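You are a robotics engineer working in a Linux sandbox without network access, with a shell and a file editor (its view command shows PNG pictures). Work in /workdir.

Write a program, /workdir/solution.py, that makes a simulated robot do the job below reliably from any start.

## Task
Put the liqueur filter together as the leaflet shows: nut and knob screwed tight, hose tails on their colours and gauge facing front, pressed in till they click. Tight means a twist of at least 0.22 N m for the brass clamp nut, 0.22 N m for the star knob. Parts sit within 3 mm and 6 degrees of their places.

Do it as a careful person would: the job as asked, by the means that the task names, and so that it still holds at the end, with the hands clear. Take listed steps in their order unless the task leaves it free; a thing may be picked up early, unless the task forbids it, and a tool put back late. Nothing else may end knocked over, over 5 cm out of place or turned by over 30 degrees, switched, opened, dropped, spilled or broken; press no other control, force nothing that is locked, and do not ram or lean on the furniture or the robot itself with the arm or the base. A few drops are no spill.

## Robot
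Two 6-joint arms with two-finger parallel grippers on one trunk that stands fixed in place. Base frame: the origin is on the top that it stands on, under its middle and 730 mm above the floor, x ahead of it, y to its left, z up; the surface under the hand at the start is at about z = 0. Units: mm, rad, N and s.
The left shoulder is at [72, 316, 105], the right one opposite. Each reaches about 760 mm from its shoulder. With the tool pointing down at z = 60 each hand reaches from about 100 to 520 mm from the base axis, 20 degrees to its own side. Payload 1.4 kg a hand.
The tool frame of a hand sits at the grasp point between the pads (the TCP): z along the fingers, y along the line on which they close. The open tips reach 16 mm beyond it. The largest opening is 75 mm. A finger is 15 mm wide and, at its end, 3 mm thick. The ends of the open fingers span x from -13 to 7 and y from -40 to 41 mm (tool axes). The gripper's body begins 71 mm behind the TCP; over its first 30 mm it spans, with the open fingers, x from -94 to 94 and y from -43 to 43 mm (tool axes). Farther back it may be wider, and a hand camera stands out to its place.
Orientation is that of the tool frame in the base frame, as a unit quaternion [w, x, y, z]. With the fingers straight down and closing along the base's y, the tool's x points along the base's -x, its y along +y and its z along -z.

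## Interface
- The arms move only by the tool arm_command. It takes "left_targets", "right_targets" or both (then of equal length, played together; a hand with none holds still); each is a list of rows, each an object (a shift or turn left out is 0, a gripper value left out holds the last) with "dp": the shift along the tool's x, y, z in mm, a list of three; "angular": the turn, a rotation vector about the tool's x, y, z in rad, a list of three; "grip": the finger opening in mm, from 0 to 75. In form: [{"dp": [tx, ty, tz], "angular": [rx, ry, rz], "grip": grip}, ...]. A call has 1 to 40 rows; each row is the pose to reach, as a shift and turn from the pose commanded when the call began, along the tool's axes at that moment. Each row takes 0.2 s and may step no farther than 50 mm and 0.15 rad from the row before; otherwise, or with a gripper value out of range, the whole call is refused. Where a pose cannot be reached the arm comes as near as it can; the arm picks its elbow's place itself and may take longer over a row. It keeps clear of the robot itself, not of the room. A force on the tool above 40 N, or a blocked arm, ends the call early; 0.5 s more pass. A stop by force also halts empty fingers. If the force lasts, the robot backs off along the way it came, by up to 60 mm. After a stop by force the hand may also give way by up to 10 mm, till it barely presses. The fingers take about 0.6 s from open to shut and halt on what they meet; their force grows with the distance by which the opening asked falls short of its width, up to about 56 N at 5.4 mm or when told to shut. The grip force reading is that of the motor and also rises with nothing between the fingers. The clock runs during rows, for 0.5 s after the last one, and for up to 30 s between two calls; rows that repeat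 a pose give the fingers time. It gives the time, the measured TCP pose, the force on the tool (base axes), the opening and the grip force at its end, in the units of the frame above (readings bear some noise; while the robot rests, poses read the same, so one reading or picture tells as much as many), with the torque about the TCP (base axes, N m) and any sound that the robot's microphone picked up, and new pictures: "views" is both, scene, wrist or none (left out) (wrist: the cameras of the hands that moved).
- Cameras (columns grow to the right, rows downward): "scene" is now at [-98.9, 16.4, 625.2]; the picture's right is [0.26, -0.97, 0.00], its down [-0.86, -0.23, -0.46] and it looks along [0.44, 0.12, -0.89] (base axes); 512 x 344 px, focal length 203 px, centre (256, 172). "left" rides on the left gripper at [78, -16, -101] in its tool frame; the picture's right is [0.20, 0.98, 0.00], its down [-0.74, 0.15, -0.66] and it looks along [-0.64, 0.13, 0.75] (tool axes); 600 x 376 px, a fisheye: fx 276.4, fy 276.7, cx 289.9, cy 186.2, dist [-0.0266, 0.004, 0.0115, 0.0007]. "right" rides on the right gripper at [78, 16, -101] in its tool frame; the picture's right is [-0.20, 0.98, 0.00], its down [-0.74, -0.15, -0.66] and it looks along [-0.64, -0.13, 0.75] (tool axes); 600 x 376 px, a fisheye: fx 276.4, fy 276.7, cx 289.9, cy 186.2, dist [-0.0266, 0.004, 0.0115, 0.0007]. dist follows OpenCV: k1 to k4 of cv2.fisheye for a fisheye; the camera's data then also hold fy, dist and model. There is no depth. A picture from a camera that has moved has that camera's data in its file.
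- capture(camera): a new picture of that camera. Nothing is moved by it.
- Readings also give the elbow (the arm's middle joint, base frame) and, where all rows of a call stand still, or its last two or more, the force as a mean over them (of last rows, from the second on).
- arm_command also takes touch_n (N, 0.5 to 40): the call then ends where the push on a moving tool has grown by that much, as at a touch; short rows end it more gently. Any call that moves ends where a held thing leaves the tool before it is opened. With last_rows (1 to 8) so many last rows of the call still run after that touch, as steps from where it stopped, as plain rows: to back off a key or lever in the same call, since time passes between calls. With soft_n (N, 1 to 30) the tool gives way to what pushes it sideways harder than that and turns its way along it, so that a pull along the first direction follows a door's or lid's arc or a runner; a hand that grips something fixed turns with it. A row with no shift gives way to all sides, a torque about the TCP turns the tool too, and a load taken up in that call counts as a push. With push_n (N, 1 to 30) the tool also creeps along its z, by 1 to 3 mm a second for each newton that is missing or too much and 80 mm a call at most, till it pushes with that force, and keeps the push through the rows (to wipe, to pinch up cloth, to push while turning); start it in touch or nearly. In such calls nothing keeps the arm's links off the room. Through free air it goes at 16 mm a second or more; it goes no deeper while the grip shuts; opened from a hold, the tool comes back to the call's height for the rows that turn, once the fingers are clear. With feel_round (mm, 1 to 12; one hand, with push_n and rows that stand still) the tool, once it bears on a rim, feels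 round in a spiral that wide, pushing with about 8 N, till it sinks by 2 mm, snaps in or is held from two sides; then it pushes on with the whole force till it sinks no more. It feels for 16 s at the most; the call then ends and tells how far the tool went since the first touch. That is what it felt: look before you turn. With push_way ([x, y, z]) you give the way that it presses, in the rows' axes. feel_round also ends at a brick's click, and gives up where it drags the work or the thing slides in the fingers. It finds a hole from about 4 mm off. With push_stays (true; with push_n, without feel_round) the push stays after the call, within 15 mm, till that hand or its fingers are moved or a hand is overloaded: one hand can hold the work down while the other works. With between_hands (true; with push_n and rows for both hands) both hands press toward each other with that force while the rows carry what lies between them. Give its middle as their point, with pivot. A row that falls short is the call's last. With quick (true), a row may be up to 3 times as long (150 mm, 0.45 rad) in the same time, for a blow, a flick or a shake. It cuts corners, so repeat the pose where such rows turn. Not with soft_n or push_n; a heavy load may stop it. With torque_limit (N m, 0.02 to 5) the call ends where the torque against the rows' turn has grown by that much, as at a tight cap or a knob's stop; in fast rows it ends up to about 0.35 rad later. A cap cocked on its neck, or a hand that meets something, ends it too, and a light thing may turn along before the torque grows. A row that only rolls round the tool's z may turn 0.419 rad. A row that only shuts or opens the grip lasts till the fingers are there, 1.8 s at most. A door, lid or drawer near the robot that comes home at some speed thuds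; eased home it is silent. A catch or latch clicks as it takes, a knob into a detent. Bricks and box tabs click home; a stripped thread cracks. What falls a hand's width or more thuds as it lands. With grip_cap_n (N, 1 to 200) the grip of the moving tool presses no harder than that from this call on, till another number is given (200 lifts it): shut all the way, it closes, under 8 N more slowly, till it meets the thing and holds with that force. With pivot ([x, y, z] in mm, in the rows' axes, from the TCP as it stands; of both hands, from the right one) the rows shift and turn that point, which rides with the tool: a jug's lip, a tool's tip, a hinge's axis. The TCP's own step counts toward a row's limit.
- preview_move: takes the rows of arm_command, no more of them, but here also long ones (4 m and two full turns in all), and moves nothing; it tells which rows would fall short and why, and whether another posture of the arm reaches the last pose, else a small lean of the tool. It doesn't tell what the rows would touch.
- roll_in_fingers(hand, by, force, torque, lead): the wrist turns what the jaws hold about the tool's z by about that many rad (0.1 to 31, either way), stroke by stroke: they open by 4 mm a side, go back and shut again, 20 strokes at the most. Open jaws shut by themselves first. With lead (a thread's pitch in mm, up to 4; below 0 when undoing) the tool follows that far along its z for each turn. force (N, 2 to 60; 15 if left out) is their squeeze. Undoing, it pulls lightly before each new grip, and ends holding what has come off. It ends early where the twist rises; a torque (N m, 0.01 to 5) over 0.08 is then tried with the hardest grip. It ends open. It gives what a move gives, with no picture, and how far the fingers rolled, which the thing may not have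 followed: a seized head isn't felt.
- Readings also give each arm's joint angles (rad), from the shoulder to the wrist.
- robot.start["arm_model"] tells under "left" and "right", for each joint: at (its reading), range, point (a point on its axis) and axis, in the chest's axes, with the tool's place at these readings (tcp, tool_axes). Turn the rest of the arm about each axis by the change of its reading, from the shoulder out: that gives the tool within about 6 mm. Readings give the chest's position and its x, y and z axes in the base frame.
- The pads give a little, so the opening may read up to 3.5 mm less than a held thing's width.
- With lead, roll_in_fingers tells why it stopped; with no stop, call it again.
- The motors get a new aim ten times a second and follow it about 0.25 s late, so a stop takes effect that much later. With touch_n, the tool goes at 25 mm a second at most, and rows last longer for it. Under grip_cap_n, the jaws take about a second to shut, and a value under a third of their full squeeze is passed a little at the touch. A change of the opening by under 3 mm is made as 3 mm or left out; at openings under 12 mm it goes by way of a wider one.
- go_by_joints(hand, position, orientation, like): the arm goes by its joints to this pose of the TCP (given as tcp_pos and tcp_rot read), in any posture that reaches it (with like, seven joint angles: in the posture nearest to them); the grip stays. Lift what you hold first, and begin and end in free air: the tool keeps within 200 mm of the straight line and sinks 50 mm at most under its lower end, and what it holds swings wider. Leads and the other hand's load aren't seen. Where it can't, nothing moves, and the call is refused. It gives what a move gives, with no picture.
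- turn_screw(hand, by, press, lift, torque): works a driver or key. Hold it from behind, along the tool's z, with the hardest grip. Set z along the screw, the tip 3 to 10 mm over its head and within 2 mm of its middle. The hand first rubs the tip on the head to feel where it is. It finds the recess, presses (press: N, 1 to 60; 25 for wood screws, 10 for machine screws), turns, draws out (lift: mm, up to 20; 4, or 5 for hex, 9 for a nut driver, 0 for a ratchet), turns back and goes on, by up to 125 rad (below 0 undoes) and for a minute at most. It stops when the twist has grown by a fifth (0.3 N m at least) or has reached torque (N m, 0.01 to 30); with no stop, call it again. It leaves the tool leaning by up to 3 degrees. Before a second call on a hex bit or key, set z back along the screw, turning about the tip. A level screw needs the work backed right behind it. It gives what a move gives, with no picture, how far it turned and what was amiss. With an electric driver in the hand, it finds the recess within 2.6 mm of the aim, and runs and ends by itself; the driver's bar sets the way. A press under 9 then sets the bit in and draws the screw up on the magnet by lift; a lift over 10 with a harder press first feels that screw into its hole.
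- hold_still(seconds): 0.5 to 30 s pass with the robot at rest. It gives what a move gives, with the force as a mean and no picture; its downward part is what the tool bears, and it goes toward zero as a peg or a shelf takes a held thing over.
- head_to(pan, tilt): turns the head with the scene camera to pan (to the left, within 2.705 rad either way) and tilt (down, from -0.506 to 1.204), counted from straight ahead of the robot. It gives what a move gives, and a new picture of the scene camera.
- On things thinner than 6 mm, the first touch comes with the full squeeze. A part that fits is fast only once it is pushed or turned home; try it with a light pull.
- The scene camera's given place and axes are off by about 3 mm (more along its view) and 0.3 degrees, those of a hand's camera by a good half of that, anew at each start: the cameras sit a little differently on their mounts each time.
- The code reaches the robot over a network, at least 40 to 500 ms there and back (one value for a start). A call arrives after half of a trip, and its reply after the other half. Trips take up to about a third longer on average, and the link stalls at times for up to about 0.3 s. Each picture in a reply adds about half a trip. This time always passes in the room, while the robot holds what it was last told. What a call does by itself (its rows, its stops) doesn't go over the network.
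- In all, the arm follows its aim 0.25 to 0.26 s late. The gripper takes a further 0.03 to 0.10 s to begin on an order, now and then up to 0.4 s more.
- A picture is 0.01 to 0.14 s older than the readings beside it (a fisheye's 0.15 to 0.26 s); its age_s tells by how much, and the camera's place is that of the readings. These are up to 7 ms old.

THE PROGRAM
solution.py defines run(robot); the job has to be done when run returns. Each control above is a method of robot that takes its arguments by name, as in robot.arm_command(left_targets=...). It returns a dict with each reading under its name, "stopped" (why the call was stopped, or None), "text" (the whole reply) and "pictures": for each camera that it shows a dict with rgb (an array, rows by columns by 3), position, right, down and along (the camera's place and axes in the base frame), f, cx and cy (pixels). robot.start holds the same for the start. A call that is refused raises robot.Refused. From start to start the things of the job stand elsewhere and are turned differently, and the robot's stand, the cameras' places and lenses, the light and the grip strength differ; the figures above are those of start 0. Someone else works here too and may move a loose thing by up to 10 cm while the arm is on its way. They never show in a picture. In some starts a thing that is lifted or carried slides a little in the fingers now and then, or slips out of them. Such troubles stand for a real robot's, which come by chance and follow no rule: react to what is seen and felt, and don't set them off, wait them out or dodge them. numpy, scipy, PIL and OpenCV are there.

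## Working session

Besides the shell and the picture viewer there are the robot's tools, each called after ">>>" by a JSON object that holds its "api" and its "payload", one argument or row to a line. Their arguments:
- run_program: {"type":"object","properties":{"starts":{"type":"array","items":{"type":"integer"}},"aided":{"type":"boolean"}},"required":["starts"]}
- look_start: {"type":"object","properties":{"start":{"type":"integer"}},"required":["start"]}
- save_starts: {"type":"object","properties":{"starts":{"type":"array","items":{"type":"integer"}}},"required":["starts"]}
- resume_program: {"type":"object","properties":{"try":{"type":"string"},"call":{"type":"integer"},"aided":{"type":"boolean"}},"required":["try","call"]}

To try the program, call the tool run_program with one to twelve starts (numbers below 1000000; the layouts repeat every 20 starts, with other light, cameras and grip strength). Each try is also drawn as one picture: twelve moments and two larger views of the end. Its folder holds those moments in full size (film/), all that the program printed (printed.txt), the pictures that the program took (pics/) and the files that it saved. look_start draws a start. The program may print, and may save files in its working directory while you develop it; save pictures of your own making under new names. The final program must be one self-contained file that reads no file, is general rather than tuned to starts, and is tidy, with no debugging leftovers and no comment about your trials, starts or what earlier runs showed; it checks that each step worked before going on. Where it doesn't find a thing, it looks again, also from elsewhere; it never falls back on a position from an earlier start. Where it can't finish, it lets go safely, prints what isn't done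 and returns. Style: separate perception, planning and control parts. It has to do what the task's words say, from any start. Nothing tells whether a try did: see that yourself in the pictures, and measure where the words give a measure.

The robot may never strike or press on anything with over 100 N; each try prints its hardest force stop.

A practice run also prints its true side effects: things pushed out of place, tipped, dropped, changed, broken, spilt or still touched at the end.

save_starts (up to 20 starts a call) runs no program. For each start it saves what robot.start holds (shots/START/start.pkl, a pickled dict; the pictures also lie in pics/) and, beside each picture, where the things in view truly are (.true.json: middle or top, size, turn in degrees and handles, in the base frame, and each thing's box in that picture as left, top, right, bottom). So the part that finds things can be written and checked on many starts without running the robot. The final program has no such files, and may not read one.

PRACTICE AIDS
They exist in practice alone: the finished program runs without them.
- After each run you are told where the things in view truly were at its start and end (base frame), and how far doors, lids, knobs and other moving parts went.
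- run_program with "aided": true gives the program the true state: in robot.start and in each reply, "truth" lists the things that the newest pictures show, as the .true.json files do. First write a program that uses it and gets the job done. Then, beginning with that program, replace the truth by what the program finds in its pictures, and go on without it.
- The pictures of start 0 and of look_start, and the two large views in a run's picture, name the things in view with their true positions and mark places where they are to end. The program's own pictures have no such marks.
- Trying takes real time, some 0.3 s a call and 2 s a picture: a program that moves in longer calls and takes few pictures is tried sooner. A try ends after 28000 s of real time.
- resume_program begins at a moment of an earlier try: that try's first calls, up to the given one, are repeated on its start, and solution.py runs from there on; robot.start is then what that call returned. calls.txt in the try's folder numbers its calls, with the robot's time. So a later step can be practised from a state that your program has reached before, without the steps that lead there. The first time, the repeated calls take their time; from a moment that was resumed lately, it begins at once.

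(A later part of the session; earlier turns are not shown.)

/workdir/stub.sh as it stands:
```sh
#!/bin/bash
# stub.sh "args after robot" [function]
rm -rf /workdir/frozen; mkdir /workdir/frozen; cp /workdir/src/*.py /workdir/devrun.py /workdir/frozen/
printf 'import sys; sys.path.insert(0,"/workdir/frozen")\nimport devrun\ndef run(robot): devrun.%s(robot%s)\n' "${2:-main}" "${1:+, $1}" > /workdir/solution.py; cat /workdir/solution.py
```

```bash
cd /workdir && cat devrun.py && cat lg.sh && (timeout 500 python3 sim.py 046s240:2 2>&1 | tail -30 | cut -c1-200)
```

```text
"""Development wrapper: notes, kept pictures, checkpoints, truth comparisons."""
import sys,builtins,pickle,time,traceback,os; HERE=os.path.dirname(os.path.abspath(__file__)); sys.path.insert(0,HERE if HERE.endswith("frozen") else "/workdir/src")
import numpy as np,cv2
np.set_printoptions(precision=1,suppress=True,linewidth=200)
LOG=[]; KEPT=[]; CLOCK=[None]; TRUTH={}; STOP=[None]
def note(*a):
    t=CLOCK[0].readings['t'] if CLOCK[0] else 0
    LOG.append('%5.0f '%t+' '.join('%.2f'%x if isinstance(x,float) else str(x) for x in a).replace('array','').replace('np.float64',''))
def keep(v,items=(),tag=''):
    P=dict(v.picture); P['rgb']=cv2.imencode('.png',P['rgb'])[1]
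    KEPT.append((len(LOG),tag,P,(v.pose.p,v.pose.R),[v.project(p(v.visible_edges(s,p)[0])) for s,p in items],
                 dict(tool=v.tool,angles=v.angles,items=[(SHN.get(id(s)),p) for s,p in items],blockers=[(SHN.get(id(s),HANDW.get(id(s))),p) for s,p in v.blockers],truth=TRUTH.get('last'))))
    if LOG: LOG[-1]+=' #%d'%(len(KEPT)-1)
builtins.TB=traceback.format_exc; builtins.note=note; builtins.keep=keep; builtins.DEG=np.array([1,1,1,57.3,57.3,57.3])
from g_job import *
import c_vision,e_control,b_models
NAMES={'bowl seal':SEAL,'drain disc':DISC,'filter pad':PAD,'brass clamp nut':NUT,'star knob':KNOB,'filter bowl':BOWL,'blue hose tail':BLUE,'yellow hose tail':YELLOW,'pressure gauge':GAUGE}
RN={v:k for k,v in NAMES.items()}
SHN={id(k.shape):k.name for k in KINDS}; SHN.update({id(BASE):'base',id(NECK):'neck'}); HANDW={}
_hs=e_control.hand_shape
def hs(h,w):
    s=_hs(h,w); HANDW[id(s)]=(h,w); return s
e_control.hand_shape=hs
def shape_of(n): return hs(*n) if isinstance(n,tuple) else {'base':BASE,'neck':NECK,**{k.name:k.shape for k in KINDS}}[n]
def kept_view(K):
    P=dict(K[2]); P['rgb']=cv2.imdecode(P['rgb'],1); X=K[5]
    return View(P,Pose(*K[3]),[(shape_of(n),p) for n,p in X['blockers']],X['tool'])
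TRACE=[]; _call=Link.call
class TooLong(BaseException): pass
LIMIT=[2500]
def traced(self,name,**k):
    if self.readings['t']>LIMIT[0] or sum('TROUBLE' in l for l in LOG[max(i for i,l in enumerate(['STEP']+LOG) if 'STEP' in l):])>=5: raise TooLong()
    r=_call(self,name,**k); h=k.get('hand') or ('left' if 'left_targets' in k else 'right' if 'right_targets' in k else None)
    if r.get('truth') and r.get('pictures'):
        TRUTH['last']=r['truth']
        for x in r['truth']:
            if x['name']=='filter base': TRUTH['base']=x
    if h:
        odd={a:b for a,b in r.items() if not a.startswith(('left_','right_','chest','head')) and 'allow a turn' not in a and a not in('t','text','pictures','truth','stopped')}
        TRACE.append('%d %.1f %s %s n%d %s -> p%s w%.1f g%.0f F%s T%s %s %s'%(len(TRACE),r['t'],name[:4],h[0],len(k.get(h+'_targets',[])),{a:b for a,b in k.items() if 'targets' not in a and a not in('hand','like','position','orientation','views')} or '',np.array(r[h+'_tcp_pos']),r[h+'_grip_width'],r[h+'_grip_force'],np.array(r[h+'_ft_force']),r[h+'_wrist_torque'],r['stopped'] or '',odd or ''))
        if r['stopped'] and 'torque_limit' not in k: note('STOPPED',r['stopped'][:150])
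        if r.get('heard'): note('HEARD',r['heard'])
    else: TRACE.append('%d %s'%(len(TRACE),name))
    return r
Link.call=traced
def true_of(kind,near):
    xs=[x for x in TRUTH.get('last',[]) if x['name']==RN[kind]]
    return min(xs,key=lambda x:norm(vec(*x['centre'])-near),default=None)
def tell(tag,kind,middle,ref=None):
    x=true_of(kind,middle)
    if x and 'base' in TRUTH:
        b=TRUTH['base']; B=Pose(flat(b['centre']),spin(UP,b['yaw'])); c=vec(*x['centre'])
        note('   TRUE',tag,kind.name,(c-middle) if ref is None else B.inv(c)-ref*[1,1,0],'tilt',x.get('tilt'),'yaw',round(wrap(x['yaw']-b['yaw'])),x.get('foot_top_z'))
_lu=Job.line_up
def lu(self,arm,seat,*a,**k):
    r=_lu(self,arm,seat,*a,**k); tell('lined',arm.load.kind,arm.pose(arm.load.middle),seat.p); return r
Job.line_up=lu
_lg=Job.let_go
def lg(self,arm,pose,mounted):
    part=arm.load; r=_lg(self,arm,pose,mounted); tell('let go',part.kind,part.middle,self.world.base.inv(pose.p) if mounted else None); return r
Job.let_go=lg
def checkpoint(job,name):
    pk=lambda p:p and (p.kind.name,p.pose,p.mounted); w=job.world
    st={k:v for k,v in job.link.start.items() if k not in('truth','pictures')}; st['pictures']={h:{k:v for k,v in p.items() if k!='rgb'} for h,p in job.link.start['pictures'].items()}
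    CKS[name]=pickle.dumps((st,{k:v for k,v in job.link.readings.items() if k not in('truth','pictures')},[{k:(pk(v) if k=='load' else v) for k,v in vars(a).items() if k not in('link','other')} for a in job.arms],
        dict(base=w.base,parts=[pk(p) for p in w.parts],boards=[(s is BOWL_BOARD,p) for s,p in w.boards],earlier=job.earlier and (job.earlier.picture,job.earlier.outlines))))
CKS={}
def dump_kept():
    for i in range(0,len(KEPT),60): pickle.dump(KEPT[i:i+60],open('kept%s.pkl'%('%02d'%(i//60) if i else ''),'wb'))
def load_kept(d):
    import glob
    return [k for f in sorted(glob.glob(d+'/kept*.pkl')) for k in pickle.load(open(f,'rb'))]
def restore(robot,path,index):
    st,rd,A,W=pickle.loads(pickle.load(open(path+'/cks.pkl','rb'))[index]); up=lambda p:p and Part([k for k in KINDS if k.name==p[0]][0],p[1],p[2])
    class R: start=st
    job=Job(R); job.link.readings.update(rd)
    if robot: job.link.robot=robot; job.link.readings.update(robot.start)
    for a,d in zip(job.arms,A): vars(a).update(d); a.load=up(a.load)
    w=job.world; w.base=W['base']; w.parts=[up(p) for p in W['parts']]; w.add_boards([(BOWL_BOARD if b else DISC_BOARD,p) for b,p in W['boards']])
    if W.get('earlier'): P,o=W['earlier']; job.earlier=View(P,camera_pose(P)); job.earlier.outlines=o
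    return job
def ghost(job):
    w=job.world
    for k,z in ((BOWL,BOWL_SEAT),(KNOB,KNOB_SEAT)): w.parts.append(Part(k,w.base@Pose(UP*z),True))
def main(robot,path=None,first=0,last=99,skip=()):
    job=restore(robot,path,first) if path else Job(robot); CLOCK[0]=job.link; t0=time.process_time(); said=builtins.print; builtins.print=lambda *a,**k:None; out='done'
    try:
        if not path: job.raise_arms()
        for i,(name,action) in enumerate(job.steps()):
            if i in skip:
                if i==14: ghost(job)
            elif first<=i<=last:
                checkpoint(job,i); note('STEP',i,name,'t=%.1f'%job.link.readings['t'])
                if not job.attempt(name,action):
                    out='FAILED '+name
                    if i<15: break
        checkpoint(job,last+1); note('END','t=%.1f'%job.link.readings['t'])
        if last==99: job.finish()
    except TooLong: out='CUT'; checkpoint(job,50)
    except Exception: note('CRASH',traceback.format_exc()); out='CRASH'
    builtins.print=said
    open('trace.txt','w').write('\n'.join(TRACE)+'\n'); open('log.txt','w').write('\n'.join(LOG)+'\n'); pickle.dump(CKS,open('cks.pkl','wb')); dump_kept(); print(out,'cpu %.0f'%(time.process_time()-t0))
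def drops(robot,names,seed=0):
    job=Job(robot); CLOCK[0]=job.link; said=builtins.print; builtins.print=lambda *a,**k:None; res=[]
    rng=np.random.default_rng(int(abs(robot.start['left_tcp_pos'][0])*100)+seed); w=job.world
    try:
        job.raise_arms(); job.TRIES=4
        for i,(name,action) in enumerate(job.steps()[:2]): note('STEP',i,name); job.attempt(name,action)
        for i,n in enumerate(names.split()):
            kind=globals()[n]; goal={BOWL:rod_goal(BOWL_SEAT,4),KNOB:rod_goal(KNOB_SEAT,THREAD_TRAVEL,70),NUT:rod_goal(NUT_SEAT+10,6),SEAL:rod_goal(DECK,32)}.get(kind) or (port_goal(kind) if kind in FITTINGS else stack_goal(kind,52))
            got=[]; checkpoint(job,2+i); note('STEP',2+i,n,'t=%.1f'%job.link.readings['t'])
            if not job.attempt('fetch '+n,lambda:got.append(job.fetch(kind,goal))): res.append(n+':nofetch'); continue
            arm,way=got[0]; u=rng.uniform(.3,.85); top=(w.base@way.seat).shifted(UP*goal.entry)@arm.load.pose.inv; start=arm.pose.p
            job.park(arm.other); mid=Pose(flat(start+(top.p-start)*u)+UP*(start[2]+(max(top.p[2],170)-start[2])*min(1,u+.3)),top.R)
            q=arm.joints(mid,0)
            if q is None or Space(w,arm).gap(q,arm.width,arm.load)<10: q=raised(arm,arm.joints(top,-.02),top.p[2]+12)
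            try: job.travel(arm,q,picture=False)
            except Trouble as e: note('travel',e)
            if arm.load:
                q2=arm.q+[0,0,0,rng.uniform(-.45,.1),rng.uniform(-.2,.2),0]; arm.follow([np.clip(q2,arm.chain.low+.1,arm.chain.high-.1)],25)
                q3=arm.q+[.07*np.sign(cross(arm.pose.p-arm.chain.foot,top.p-arm.pose.p)[2]),0,0,0,0,0]; arm.follow([q3],20,grip=opened(arm.held_width))
            job.link.call('hold_still',seconds=1.5); job.recover(Trouble('dropped'))
            for x in TRUTH['last']:
                if x['name']==RN[kind] and all(norm(p.middle-vec(*x['centre']))>12 for p in w.parts): note('   TRUE fell',n,x['centre'],'tilt',x.get('tilt'))
            others=w.loose(kind); held=[]
            def again():
                if kind in job.last_seen or job.missing(kind)>0: job.search(kind,job.last_seen.pop(kind,None))
                mine=[p for p in w.loose(kind) if p not in others]
                if not mine and not any(a.load for a in job.arms): raise Trouble('not found')
                was=w.loose; w.loose=lambda k:[p for p in was(k) if p not in others]
                try: held.append(job.fetch(kind,goal))
                finally: del w.loose
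            ok=job.attempt('again '+n,again); res.append(n+(':ok' if ok else ':FAIL'))
            if ok:
                arm=held[0][0]; tell('held',kind,arm.pose(arm.load.middle)); job.attempt('down '+n,lambda:arm.load and job.put_down(arm,*job.refuges(arm)))
            else:
                job.finish()
        job.finish(); note('END','t=%.1f'%job.link.readings['t'])
    except BaseException: note('CRASH',traceback.format_exc())
    builtins.print=said
    open('trace.txt','w').write('\n'.join(TRACE)+'\n'); open('log.txt','w').write('\n'.join(LOG)+'\n'); pickle.dump(CKS,open('cks.pkl','wb')); dump_kept(); print(' '.join(res))
#!/bin/bash
# lg.sh RUN : summary of troubles (repeats folded)
for d in /workdir/runs/$1_start*; do echo "== $(basename $d) $(tail -1 $d/printed.txt) $(grep END $d/log.txt)"; grep -E "TROUBLE|CRASH|STOPPED|Error" $d/log.txt | sed 's/; the commanded.*//; s/stopped in row//; s/TROUBLE //' | uniq -c -f1 | sed 's/^ *1  */ /; s/^ *\([0-9]\)  */ x\1 /' | cut -c1-${2:-130} | head -${3:-14}; done
== 046s240 32 s
plan bowl [ 395.1 -250.7   61.2] right 4.85 (10, 0, 0, (0.0), (0.0), (95.0)) 52 table 
plan gauge [ 217.3 -210.9   39.4] right 6.91 (10, 180, 0, (0.0), (0.0), (34.0)) 40 stand 
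plan gauge [268.9  76.9  66.5] left 2.78 (28, 90, -15, (0.0), (0.0), (34.0)) 64 direct 
plan blue tail [210.2 -74.   30.2] left 5.01 (28, 0, 0, (0.0), (0.0), (9.5)) 44 direct 
plan yellow tail [ 215.3 -144.8   29.3] right 4.27 (0, 0, 0, (0.0), (0.0), (9.5)) 44 direct 
```

```bash
cd /workdir && ./stub.sh && rm -rf src_047 && cp -r src src_047
```

```text
import sys; sys.path.insert(0,"/workdir/frozen")
import devrun
def run(robot): devrun.main(robot)
```

>>> {"api": "run_program", "payload": {
  "starts": [260,264,265,273,276,279],
  "aided": true
}}

```text
start 260: the program ran to its end; ended at 1831 s after 590 calls; force stops 0; side effects: fl gauge is still touched; picture: runs/047_start260/film.png
truly, at the start (base frame, mm): filter base middle [303.0, 155.0, 81.0], turned -98.0 degrees; drain disc middle [362.0, 519.0, 13.0], turned 88.0 degrees; filter pad middle [287.0, 522.0, 18.0], turned 88.0 degrees; drain disc middle [358.0, 430.0, 13.0], turned 88.0 degrees; filter pad middle [284.0, 432.0, 18.0], turned 88.0 degrees; drain disc middle [355.0, 340.0, 13.0], turned 88.0 degrees; filter pad middle [280.0, 343.0, 18.0], turned 88.0 degrees; drain disc middle [56.0, 467.0, 5.0], turned -107.0 degrees; bowl seal middle [322.0, -73.0, 19.0], turned 94.0 degrees; filter bowl middle [395.0, -250.0, 60.0], turned -129.0 degrees; brass clamp nut middle [209.0, 435.0, 15.0], turned 88.0 degrees; star knob middle [205.0, 345.0, 21.0], turned 88.0 degrees; blue hose tail middle [207.0, -73.0, 33.0], turned -86.0 degrees; yellow hose tail middle [211.0, -143.0, 33.0], turned -86.0 degrees; pressure gauge middle [216.0, -212.0, 44.0], turned -86.0 degrees; disc board middle [284.0, 432.0, 11.0], turned -92.0 degrees
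truly, at the end (base frame, mm): filter base middle [302.0, 155.0, 81.0], turned -98.0 degrees; drain disc middle [303.0, 155.0, 57.0], turned 35.0 degrees; filter pad middle [303.0, 156.0, 92.0], turned 19.0 degrees; drain disc middle [303.0, 155.0, 71.0], turned 35.0 degrees; filter pad middle [302.0, 155.0, 64.0], turned 45.0 degrees; drain disc middle [302.0, 156.0, 85.0], turned 48.0 degrees; filter pad middle [303.0, 156.0, 78.0], turned 46.0 degrees; drain disc middle [303.0, 156.0, 99.0], turned 64.0 degrees; bowl seal middle [301.0, 155.0, 42.0], turned 112.0 degrees; filter bowl middle [303.0, 155.0, 97.0], turned -62.0 degrees; brass clamp nut middle [302.0, 155.0, 111.0], turned -17.0 degrees; star knob middle [302.0, 155.0, 163.0], turned 24.0 degrees; blue hose tail middle [208.0, -73.0, 33.0], turned -86.0 degrees; yellow hose tail middle [212.0, -143.0, 33.0], turned -86.0 degrees; pressure gauge middle [263.0, 85.0, 84.0], turned 145.0 degrees; disc board middle [284.0, 432.0, 11.0], turned -92.0 degrees
CUT cpu 125

start 264: the program ran to its end; ended at 2170 s after 626 calls; force stops 0; side effects: none; picture: runs/047_start264/film.png
truly, at the start (base frame, mm): filter base middle [358.0, 9.0, 81.0], turned -172.0 degrees; drain disc middle [409.0, 407.0, 13.0], turned 90.0 degrees; filter pad middle [325.0, 381.0, 18.0], turned 91.0 degrees; drain disc middle [402.0, 292.0, 13.0], turned 91.0 degrees; filter pad middle [327.0, 291.0, 18.0], turned 91.0 degrees; drain disc middle [404.0, 202.0, 13.0], turned 91.0 degrees; filter pad middle [329.0, 201.0, 18.0], turned 91.0 degrees; drain disc middle [224.0, 403.0, 13.0], turned 9.0 degrees; bowl seal middle [383.0, -218.0, 19.0], turned 90.0 degrees; filter bowl middle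 [370.0, -423.0, 59.0], turned 177.0 degrees; brass clamp nut middle [252.0, 289.0, 15.0], turned 91.0 degrees; star knob middle [246.0, 168.0, 21.0], turned -154.0 degrees; blue hose tail middle [284.0, -115.0, 12.0], turned -121.0 degrees; yellow hose tail middle [241.0, -289.0, 20.0], turned 0.0 degrees; pressure gauge middle [268.0, -351.0, 44.0], turned -90.0 degrees; disc board middle [327.0, 291.0, 11.0], turned -89.0 degrees
truly, at the end (base frame, mm): filter base middle [213.0, 35.0, 81.0], turned -158.0 degrees; drain disc middle [212.0, 35.0, 85.0], turned -23.0 degrees; filter pad middle [213.0, 35.0, 64.0], turned -2.0 degrees; drain disc middle [213.0, 35.0, 71.0], turned 12.0 degrees; filter pad middle [213.0, 35.0, 78.0], turned 12.0 degrees; drain disc middle [212.0, 35.0, 57.0], turned 40.0 degrees; filter pad middle [214.0, 34.0, 92.0], turned -56.0 degrees; drain disc middle [214.0, 35.0, 99.0], turned 50.0 degrees; bowl seal middle [213.0, 36.0, 42.0], turned 94.0 degrees; filter bowl middle [213.0, 34.0, 97.0], turned -45.0 degrees; brass clamp nut middle [213.0, 35.0, 111.0], turned -1.0 degrees; star knob middle [213.0, 35.0, 163.0], turned -155.0 degrees; blue hose tail middle [278.0, 87.0, 53.0], turned -102.0 degrees; yellow hose tail middle [130.0, 27.0, 53.0], turned -139.0 degrees; pressure gauge middle [298.0, 39.0, 64.0], turned -158.0 degrees; bowl board middle [355.0, -280.0, 10.0], turned -90.0 degrees
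done cpu 182

start 265: the program ran to its end; ended at 1849 s after 505 calls; force stops 1, the hardest at 40 N; side effects: none; picture: runs/047_start265/film.png
truly, at the start (base frame, mm): filter base middle [407.0, -4.0, 81.0], turned 78.0 degrees; drain disc middle [401.0, 379.0, 13.0], turned 90.0 degrees; filter pad middle [326.0, 379.0, 18.0], turned 90.0 degrees; drain disc middle [401.0, 289.0, 13.0], turned 90.0 degrees; filter pad middle [326.0, 289.0, 18.0], turned 90.0 degrees; drain disc middle [412.0, 208.0, 13.0], turned -55.0 degrees; filter pad middle [326.0, 199.0, 18.0], turned 90.0 degrees; drain disc middle [213.0, 402.0, 12.0], turned -79.0 degrees; bowl seal middle [392.0, -238.0, 19.0], turned 86.0 degrees; filter bowl middle [446.0, -406.0, 60.0], turned -98.0 degrees; brass clamp nut middle [251.0, 289.0, 15.0], turned 90.0 degrees; star knob middle [244.0, 167.0, 21.0], turned 161.0 degrees; blue hose tail middle [274.0, -173.0, 20.0], turned 33.0 degrees; yellow hose tail middle [272.0, -292.0, 33.0], turned -94.0 degrees; pressure gauge middle [219.0, -306.0, 17.0], turned 22.0 degrees; bowl board middle [357.0, -298.0, 10.0], turned -94.0 degrees
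truly, at the end (base frame, mm): filter base middle [171.0, -38.0, 81.0], turned 46.0 degrees; drain disc middle [171.0, -37.0, 85.0], turned -8.0 degrees; filter pad middle [170.0, -37.0, 64.0], turned -7.0 degrees; drain disc middle [170.0, -37.0, 71.0], turned 13.0 degrees; filter pad middle [171.0, -37.0, 78.0], turned 13.0 degrees; drain disc middle [171.0, -37.0, 57.0], turned -116.0 degrees; filter pad middle [171.0, -37.0, 92.0], turned 33.0 degrees; drain disc middle [170.0, -38.0, 99.0], turned -25.0 degrees; bowl seal middle [171.0, -38.0, 42.0], turned 148.0 degrees; filter bowl middle [171.0, -37.0, 97.0], turned -6.0 degrees; brass clamp nut middle [171.0, -38.0, 111.0], turned -25.0 degrees; star knob middle [171.0, -38.0, 163.0], turned 137.0 degrees; blue hose tail middle [132.0, -111.0, 53.0], turned 0.0 degrees; yellow hose tail middle [243.0, 3.0, 53.0], turned -109.0 degrees; pressure gauge middle [95.0, -75.0, 64.0], turned 46.0 degrees; bowl board middle [357.0, -298.0, 10.0], turned -94.0 degrees
done cpu 157

start 273: the program ran to its end; ended at 1705 s after 487 calls; force stops 0; side effects: none; picture: runs/047_start273/film.png
truly, at the start (base frame, mm): filter base middle [394.0, -189.0, 81.0], turned 95.0 degrees; drain disc middle [434.0, 204.0, 13.0], turned -97.0 degrees; filter pad middle [341.0, 202.0, 18.0], turned 89.0 degrees; drain disc middle [415.0, 111.0, 13.0], turned 89.0 degrees; filter pad middle [340.0, 112.0, 18.0], turned 89.0 degrees; drain disc middle [414.0, 21.0, 13.0], turned 89.0 degrees; filter pad middle [339.0, 22.0, 18.0], turned 89.0 degrees; drain disc middle [110.0, 131.0, 5.0], turned -129.0 degrees; bowl seal middle [356.0, -413.0, 19.0], turned 91.0 degrees; filter bowl middle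 [329.0, -588.0, 60.0], turned -119.0 degrees; brass clamp nut middle [265.0, 112.0, 15.0], turned 89.0 degrees; star knob middle [264.0, 22.0, 21.0], turned 89.0 degrees; blue hose tail middle [255.0, -351.0, 20.0], turned -64.0 degrees; yellow hose tail middle [243.0, -478.0, 33.0], turned -89.0 degrees; pressure gauge middle [244.0, -548.0, 44.0], turned -89.0 degrees; disc board middle [340.0, 112.0, 11.0], turned -91.0 degrees
truly, at the end (base frame, mm): filter base middle [324.0, -141.0, 81.0], turned 104.0 degrees; drain disc middle [323.0, -141.0, 85.0], turned -142.0 degrees; filter pad middle [324.0, -142.0, 92.0], turned 25.0 degrees; drain disc middle [323.0, -141.0, 71.0], turned 72.0 degrees; filter pad middle [323.0, -141.0, 78.0], turned 49.0 degrees; drain disc middle [323.0, -141.0, 57.0], turned 73.0 degrees; filter pad middle [324.0, -141.0, 64.0], turned 57.0 degrees; drain disc middle [323.0, -141.0, 99.0], turned 150.0 degrees; bowl seal middle [323.0, -140.0, 42.0], turned 162.0 degrees; filter bowl middle [324.0, -141.0, 97.0], turned -15.0 degrees; brass clamp nut middle [324.0, -141.0, 111.0], turned 33.0 degrees; star knob middle [324.0, -141.0, 163.0], turned 79.0 degrees; blue hose tail middle [366.0, -213.0, 53.0], turned 169.0 degrees; yellow hose tail middle [327.0, -58.0, 53.0], turned 30.0 degrees; pressure gauge middle [316.0, -226.0, 64.0], turned 104.0 degrees; bowl board middle [327.0, -477.0, 10.0], turned -89.0 degrees
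done cpu 156

start 276: the program ran to its end; ended at 1837 s after 506 calls; force stops 0; side effects: none; picture: runs/047_start276/film.png
truly, at the start (base frame, mm): filter base middle [342.0, -195.0, 81.0], turned 45.0 degrees; drain disc middle [346.0, 286.0, 5.0], turned -49.0 degrees; filter pad middle [337.0, 194.0, 18.0], turned 90.0 degrees; drain disc middle [411.0, 104.0, 13.0], turned 90.0 degrees; filter pad middle [336.0, 104.0, 18.0], turned 90.0 degrees; drain disc middle [411.0, 14.0, 13.0], turned 90.0 degrees; filter pad middle [336.0, 14.0, 18.0], turned 90.0 degrees; drain disc middle [120.0, 64.0, 5.0], turned 171.0 degrees; bowl seal middle [361.0, -425.0, 19.0], turned 92.0 degrees; filter bowl middle [406.0, -599.0, 60.0], turned 41.0 degrees; brass clamp nut middle [261.0, 104.0, 15.0], turned 90.0 degrees; star knob middle [261.0, 14.0, 21.0], turned 90.0 degrees; blue hose tail middle [242.0, -375.0, 20.0], turned 0.0 degrees; yellow hose tail middle [248.0, -492.0, 33.0], turned -88.0 degrees; pressure gauge middle [251.0, -562.0, 44.0], turned -88.0 degrees; filter leaflet middle [613.0, -250.0, 133.0], turned -93.0 degrees
truly, at the end (base frame, mm): filter base middle [324.0, -194.0, 81.0], turned 43.0 degrees; drain disc middle [324.0, -195.0, 99.0], turned -89.0 degrees; drain disc middle [325.0, -194.0, 85.0], turned 67.0 degrees; drain disc middle [324.0, -194.0, 57.0], turned 71.0 degrees; drain disc middle [324.0, -194.0, 71.0], turned 106.0 degrees; bowl seal middle [325.0, -194.0, 42.0], turned 122.0 degrees; filter bowl middle [323.0, -195.0, 97.0], turned 69.0 degrees; brass clamp nut middle [324.0, -194.0, 111.0], turned 33.0 degrees; star knob middle [324.0, -194.0, 163.0], turned 79.0 degrees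; blue hose tail middle [282.0, -266.0, 53.0], turned -167.0 degrees; yellow hose tail middle [398.0, -157.0, 53.0], turned 2.0 degrees; pressure gauge middle [246.0, -229.0, 64.0], turned 43.0 degrees; bowl board middle [333.0, -488.0, 10.0], turned -88.0 degrees; folded blue t-shirt middle [334.0, 628.0, 52.0], turned -90.0 degrees; folded blue t-shirt middle [335.0, 623.0, 31.0], turned -89.0 degrees; terracotta tile middle [140.0, 638.0, 5.0], turned -90.0 degrees
done cpu 173

start 279: the program ran to its end; ended at 2060 s after 615 calls; force stops 0; side effects: none; picture: runs/047_start279/film.png
truly, at the start (base frame, mm): filter base middle [301.0, 168.0, 81.0], turned 1.0 degrees; drain disc middle [352.0, 539.0, 13.0], turned 92.0 degrees; filter pad middle [277.0, 536.0, 18.0], turned 92.0 degrees; drain disc middle [355.0, 449.0, 13.0], turned 92.0 degrees; filter pad middle [281.0, 446.0, 18.0], turned 92.0 degrees; drain disc middle [383.0, 336.0, 13.0], turned -2.0 degrees; filter pad middle [284.0, 356.0, 18.0], turned 92.0 degrees; drain disc middle [28.0, 513.0, 5.0], turned 134.0 degrees; bowl seal middle [333.0, -68.0, 19.0], turned 90.0 degrees; filter bowl middle [413.0, -267.0, 59.0], turned 30.0 degrees; brass clamp nut middle [206.0, 443.0, 15.0], turned 92.0 degrees; star knob middle [209.0, 353.0, 21.0], turned 92.0 degrees; blue hose tail middle [209.0, -14.0, 20.0], turned -29.0 degrees; yellow hose tail middle [218.0, -131.0, 33.0], turned -90.0 degrees; pressure gauge middle [245.0, -265.0, 16.0], turned -17.0 degrees; disc board middle [281.0, 446.0, 11.0], turned -88.0 degrees
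truly, at the end (base frame, mm): filter base middle [257.0, 129.0, 81.0], turned 3.0 degrees; drain disc middle [257.0, 129.0, 85.0], turned 37.0 degrees; filter pad middle [258.0, 129.0, 92.0], turned 18.0 degrees; drain disc middle [257.0, 129.0, 57.0], turned 26.0 degrees; filter pad middle [257.0, 129.0, 64.0], turned 25.0 degrees; drain disc middle [258.0, 129.0, 71.0], turned -46.0 degrees; filter pad middle [257.0, 128.0, 78.0], turned 23.0 degrees; drain disc middle [258.0, 129.0, 99.0], turned -36.0 degrees; bowl seal middle [257.0, 128.0, 42.0], turned 105.0 degrees; filter bowl middle [256.0, 128.0, 97.0], turned 131.0 degrees; brass clamp nut middle [257.0, 129.0, 111.0], turned -37.0 degrees; star knob middle [257.0, 129.0, 163.0], turned 22.0 degrees; blue hose tail middle [179.0, 100.0, 53.0], turned 166.0 degrees; yellow hose tail middle [338.0, 110.0, 53.0], turned 168.0 degrees; pressure gauge middle [175.0, 152.0, 64.0], turned 3.0 degrees; disc board middle [281.0, 446.0, 11.0], turned -88.0 degrees
done cpu 248
```

```bash
cd /workdir && ./lg.sh 047 && sed -n '/STEP 15/,$p' runs/047_start260/log.txt | cut -c1-150 | head -90
```

```text
== 047_start260 CUT cpu 125 
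 249 STOPPED  17 (left hand): the held thing left the tool
 250 stack filter pad 1 the hand with the filter pad was stopped
 1252 press in the gauge a straight move is out of reach
 x4 1382 press in the gauge the gauge did not enter its port
== 047_start264 done cpu 182  2161 END t=2160.6
 x2 720 tighten the clamp nut the clamp nut did not get tight
 1814 press in the blue tail the blue tail did not enter its port
 1850 press in the blue tail something has moved the blue tail
== 047_start265 done cpu 157  1842 END t=1841.9
 170 STOPPED  17 (left hand): the force on the tool passed its limit at 40 N (the readings are from after the stop)
== 047_start273 done cpu 156  1697 END t=1696.9
 318 stack drain disc 1 the base is not where it was
 621 stack filter pad 3 something has moved the filter pad
== 047_start276 done cpu 173  1831 END t=1831.2
 436 STOPPED  6 (right hand): the held thing left the tool
 437 stack filter pad 2 the right arm was stopped on its way
 641 stack filter pad 3 the camera does not find the filter pad
 1147 put on the bowl something has moved the bowl
== 047_start279 done cpu 248  2055 END t=2054.9
 632 stack drain disc 4 something has moved the drain disc
 1662 press in the blue tail the fingers missed the blue tail
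 1722 press in the blue tail something has moved the blue tail
 1887 press in the blue tail the camera does not find the blue tail
 1217 STEP 15 press in the gauge t=1216.6
 1217 plan gauge [ 216.7 -214.4   38.9] right 6.68 (10, 180, 0, (0.0), (0.0), (34.0)) 40 stand
 1231 see gauge 0.82 0.85 1.00 [ 1.6  4.3 -1.9  0.  -0.9 -1.5] #150
 1235 see gauge 0.80 0.79 1.00 [ 1.7 -2.1  3.4 -2.3 -2.1 -1.6] #151
 1242 at [ 1.   1.2  1.   0.2 -0.1  0. ]
 1244 width 17.60 25.10
 1246 load 0.72 0.62 [ 0.3 -2.4 -1.6  1.8 -0.5  2.1] #152
 1252 load 0.90 0.54 [ -8.4  -0.6   0.2   0.7 -13.4   0.5] #153
 1252 base 0.76 0.32 255 [0.9 1.5 0.9 0.  0.7 0.2] #154
 1252 TROUBLE press in the gauge a straight move is out of reach
 1260 load 0.90 0.56 [ 0.  -0.  -0.1  0.   0.2 -0.1] #155
 1261 located 0.72 [309.2 157.4   0.1] -97.98
 1267 load 0.92 0.54 [ 0.   0.1  0.  -0.  -0.1  0.1] #156
 1267 base 0.82 0.23 194 [-2.   1.6  1.   0.1  0.1 -0. ] #157
 1271 load 0.86 0.54 [-0.  -0.   0.4  0.1  0.1 -0.2] #158
 1271 base 0.78 0.21 173 [ 0.   0.7  1.2  0.2  0.  -0. ] #159
 1271 off [ 0.8 -1.1 -1.3 -0.3  0.3  0.2]
 1275 load 0.89 0.54 [-0.2  0.   0.  -0.  -0.1  0.1] #160
 1275 base 0.77 0.21 175 [-0.6  0.2  1.4  0.1 -0.   0. ] #161
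 1275 off [-0.7 -0.4 -1.2 -0.2 -0.1 -0.3]
 1275    TRUE lined gauge [-3.6 -2.6 82. ] tilt 12 yaw -116 [43.0, 122.0]
 1280 entered 9.05
 1284 pushed 9.34
 1286 load 0.87 0.54 [ 0.1 -0.1  0.1  0.1  0.1 -0. ] #162
 1286 base 0.74 0.22 183 [ 0.1 -0.   1.5  0.2  0.1 -0. ] #163
 1290 load 0.86 0.54 [ 0.1  0.1 -0.3 -0.1 -0.  -0.1] #164
 1290 base 0.74 0.21 168 [-0.2  0.1  1.3  0.2  0.1  0. ] #165
 1290 off [ 0.6 -0.4 -1.3  0.  -0.  -0.1]
 1290    TRUE lined gauge [-2.8 -0.5 82. ] tilt 12 yaw -116 [42.0, 122.0]
 1296 entered 9.35
 1300 pushed 9.55
 1301 load 0.90 0.54 [ 0.  -0.  -0.  -0.   0.1  0.2] #166
 1301 base 0.77 0.21 172 [0.7 0.4 3.7 0.3 0.  0. ] #167
 1305 load 0.87 0.54 [-0.   0.   0.1  0.   0.  -0.1] #168
 1305 base 0.73 0.23 190 [ 0.2 -0.7  1.3  0.1  0.  -0.1] #169
 1305 off [ 0.1  1.1  4.1  0.4 -0.3  0.5]
 1309 load 0.89 0.54 [-0.2  0.   0.  -0.  -0.2  0. ] #170
 1309 base 0.76 0.21 175 [-0.6  0.   1.2  0.1  0.   0.1] #171
 1309 off [ 0.8 -1.1 -0.9 -0.4  0.1 -0.3]
 1313 load 0.87 0.54 [ 0.2 -0.  -0.3  0.1  0.  -0.2] #172
 1313 base 0.71 0.23 187 [ 0.3 -0.2  1.2  0.2 -0.  -0. ] #173
 1313 off [-1.1  0.5 -1.6 -0.   0.3  0.4]
 1316 load 0.87 0.54 [-0.1  0.   0.1 -0.1 -0.2  0.1] #174
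 1316 base 0.76 0.22 177 [-0.4  0.7  1.5  0.2 -0.   0.1] #175
 1316 off [ 1.2  0.6  1.3  0.2 -0.6 -0.5]
 1316    TRUE lined gauge [-5.5 -2.9 84. ] tilt 12 yaw -117 [45.0, 124.0]
 1322 entered 9.18
 1326 pushed 9.21
 1328 load 0.91 0.54 [-0.  -0.   0.1  0.1  0.2 -0.2] #176
 1328 base 0.77 0.23 186 [-0.7 -0.7  1.8 -0.  -0.1  0.1] #177
 1332 load 0.89 0.54 [ 0.   0.   0.  -0.1  0.1  0.1] #178
 1332 base 0.76 0.22 177 [ 1.1  0.1  1.3  0.1 -0.1 -0.2] #179
 1332 off [-0.2 -0.4 -0.2 -0.1 -0.   0.1]
 1332    TRUE lined gauge [-3.6 -2.6 83. ] tilt 12 yaw -116 [44.0, 123.0]
 1338 entered 8.84
 1342 pushed 9.40
 1344 load 0.87 0.55 [ 0.2 -0.   0.1  0.1  0.3 -0.1] #180
 1344 base 0.76 0.22 178 [-1.1  0.5  1.2  0.2  0.1  0.2] #181
 1347 load 0.87 0.54 [-0.5 -0.   0.1 -0.  -0.4 -0. ] #182
 1347 base 0.77 0.21 167 [ 0.6 -0.5  1.2  0.2  0.1 -0. ] #183
 1347 off [-1.  -0.1  1.2 -0.2 -0.3  0.3]
 1351 load 0.86 0.54 [ 0.4  0.   0.  -0.   0.3  0. ] #184
 1351 base 0.76 0.20 165 [-0.4  0.4  1.9  0.2  0.1  0. ] #185
 1351 off [ 0.   0.5 -0.9  0.2  0.2 -0.1]
 1351    TRUE lined gauge [-2.   0.6 83. ] tilt 12 yaw -116 [43.0, 123.0]
 1357 entered 7.84
 1361 pushed 8.28
 1362 load 0.91 0.54 [-0.2 -0.  -0.2  0.1 -0.3  0. ] #186
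 1362 base 0.79 0.21 168 [-0.3  0.2  1.6  0.3  0.1  0.1] #187
 1366 load 0.90 0.54 [ 0.2  0.  -0.2 -0.   0.  -0. ] #188
 1366 base 0.72 0.24 193 [ 1.8 -1.2  1.1  0.1 -0.1 -0.3] #189
 1366 off [-1.9  1.4  0.7  0.1  0.3  0.5]
 1370 load 0.89 0.54 [ 0.1  0.   0.2 -0.   0.2 -0.1] #190
 1370 base 0.71 0.23 184 [-0.6  0.7  1.2  0.2 -0.1  0.1] #191
 1370 off [ 0.4 -0.7 -0.1  0.1  0.  -0. ]
 1370    TRUE lined gauge [-5.4 -3.9 83. ] tilt 12 yaw -117 [43.0, 123.0]
 1376 entered 9.32
 1380 pushed 9.70
 1382 TROUBLE press in the gauge the gauge did not enter its port
 1388 load 0.89 0.56 [ 0.  -0.  -0.4  0.   0.1 -0.1] #192
 1389 located 0.72 [309.2 157.4   0.1] -97.94
 1395 load 0.91 0.54 [-0.1 -0.   0.1  0.1 -0.3  0.1] #193
 1395 base 0.81 0.23 189 [-0.6 -0.1  0.7  0.1  0.   0. ] #194
 1399 load 0.89 0.54 [-0.2  0.   0.5 -0.1  0.   0.1] #195
 1399 base 0.77 0.21 172 [-0.   0.6  1.6  0.2  0.   0.1] #196
 1399 off [ 0.9 -1.3 -0.9 -0.1 -0.2 -0.3]
 1403 load 0.89 0.54 [ 0.   0.  -0.1 -0.  -0.   0. ] #197
 1403 base 0.73 0.21 173 [ 0.5 -0.5  1.3  0.1 -0.  -0.1] #198
 1403 off [ 0.3  1.3 -0.6  0.4 -0.1  0. ]
 1406 load 0.89 0.54 [-0.1 -0.1  0.2  0.   0.   0. ] #199
```

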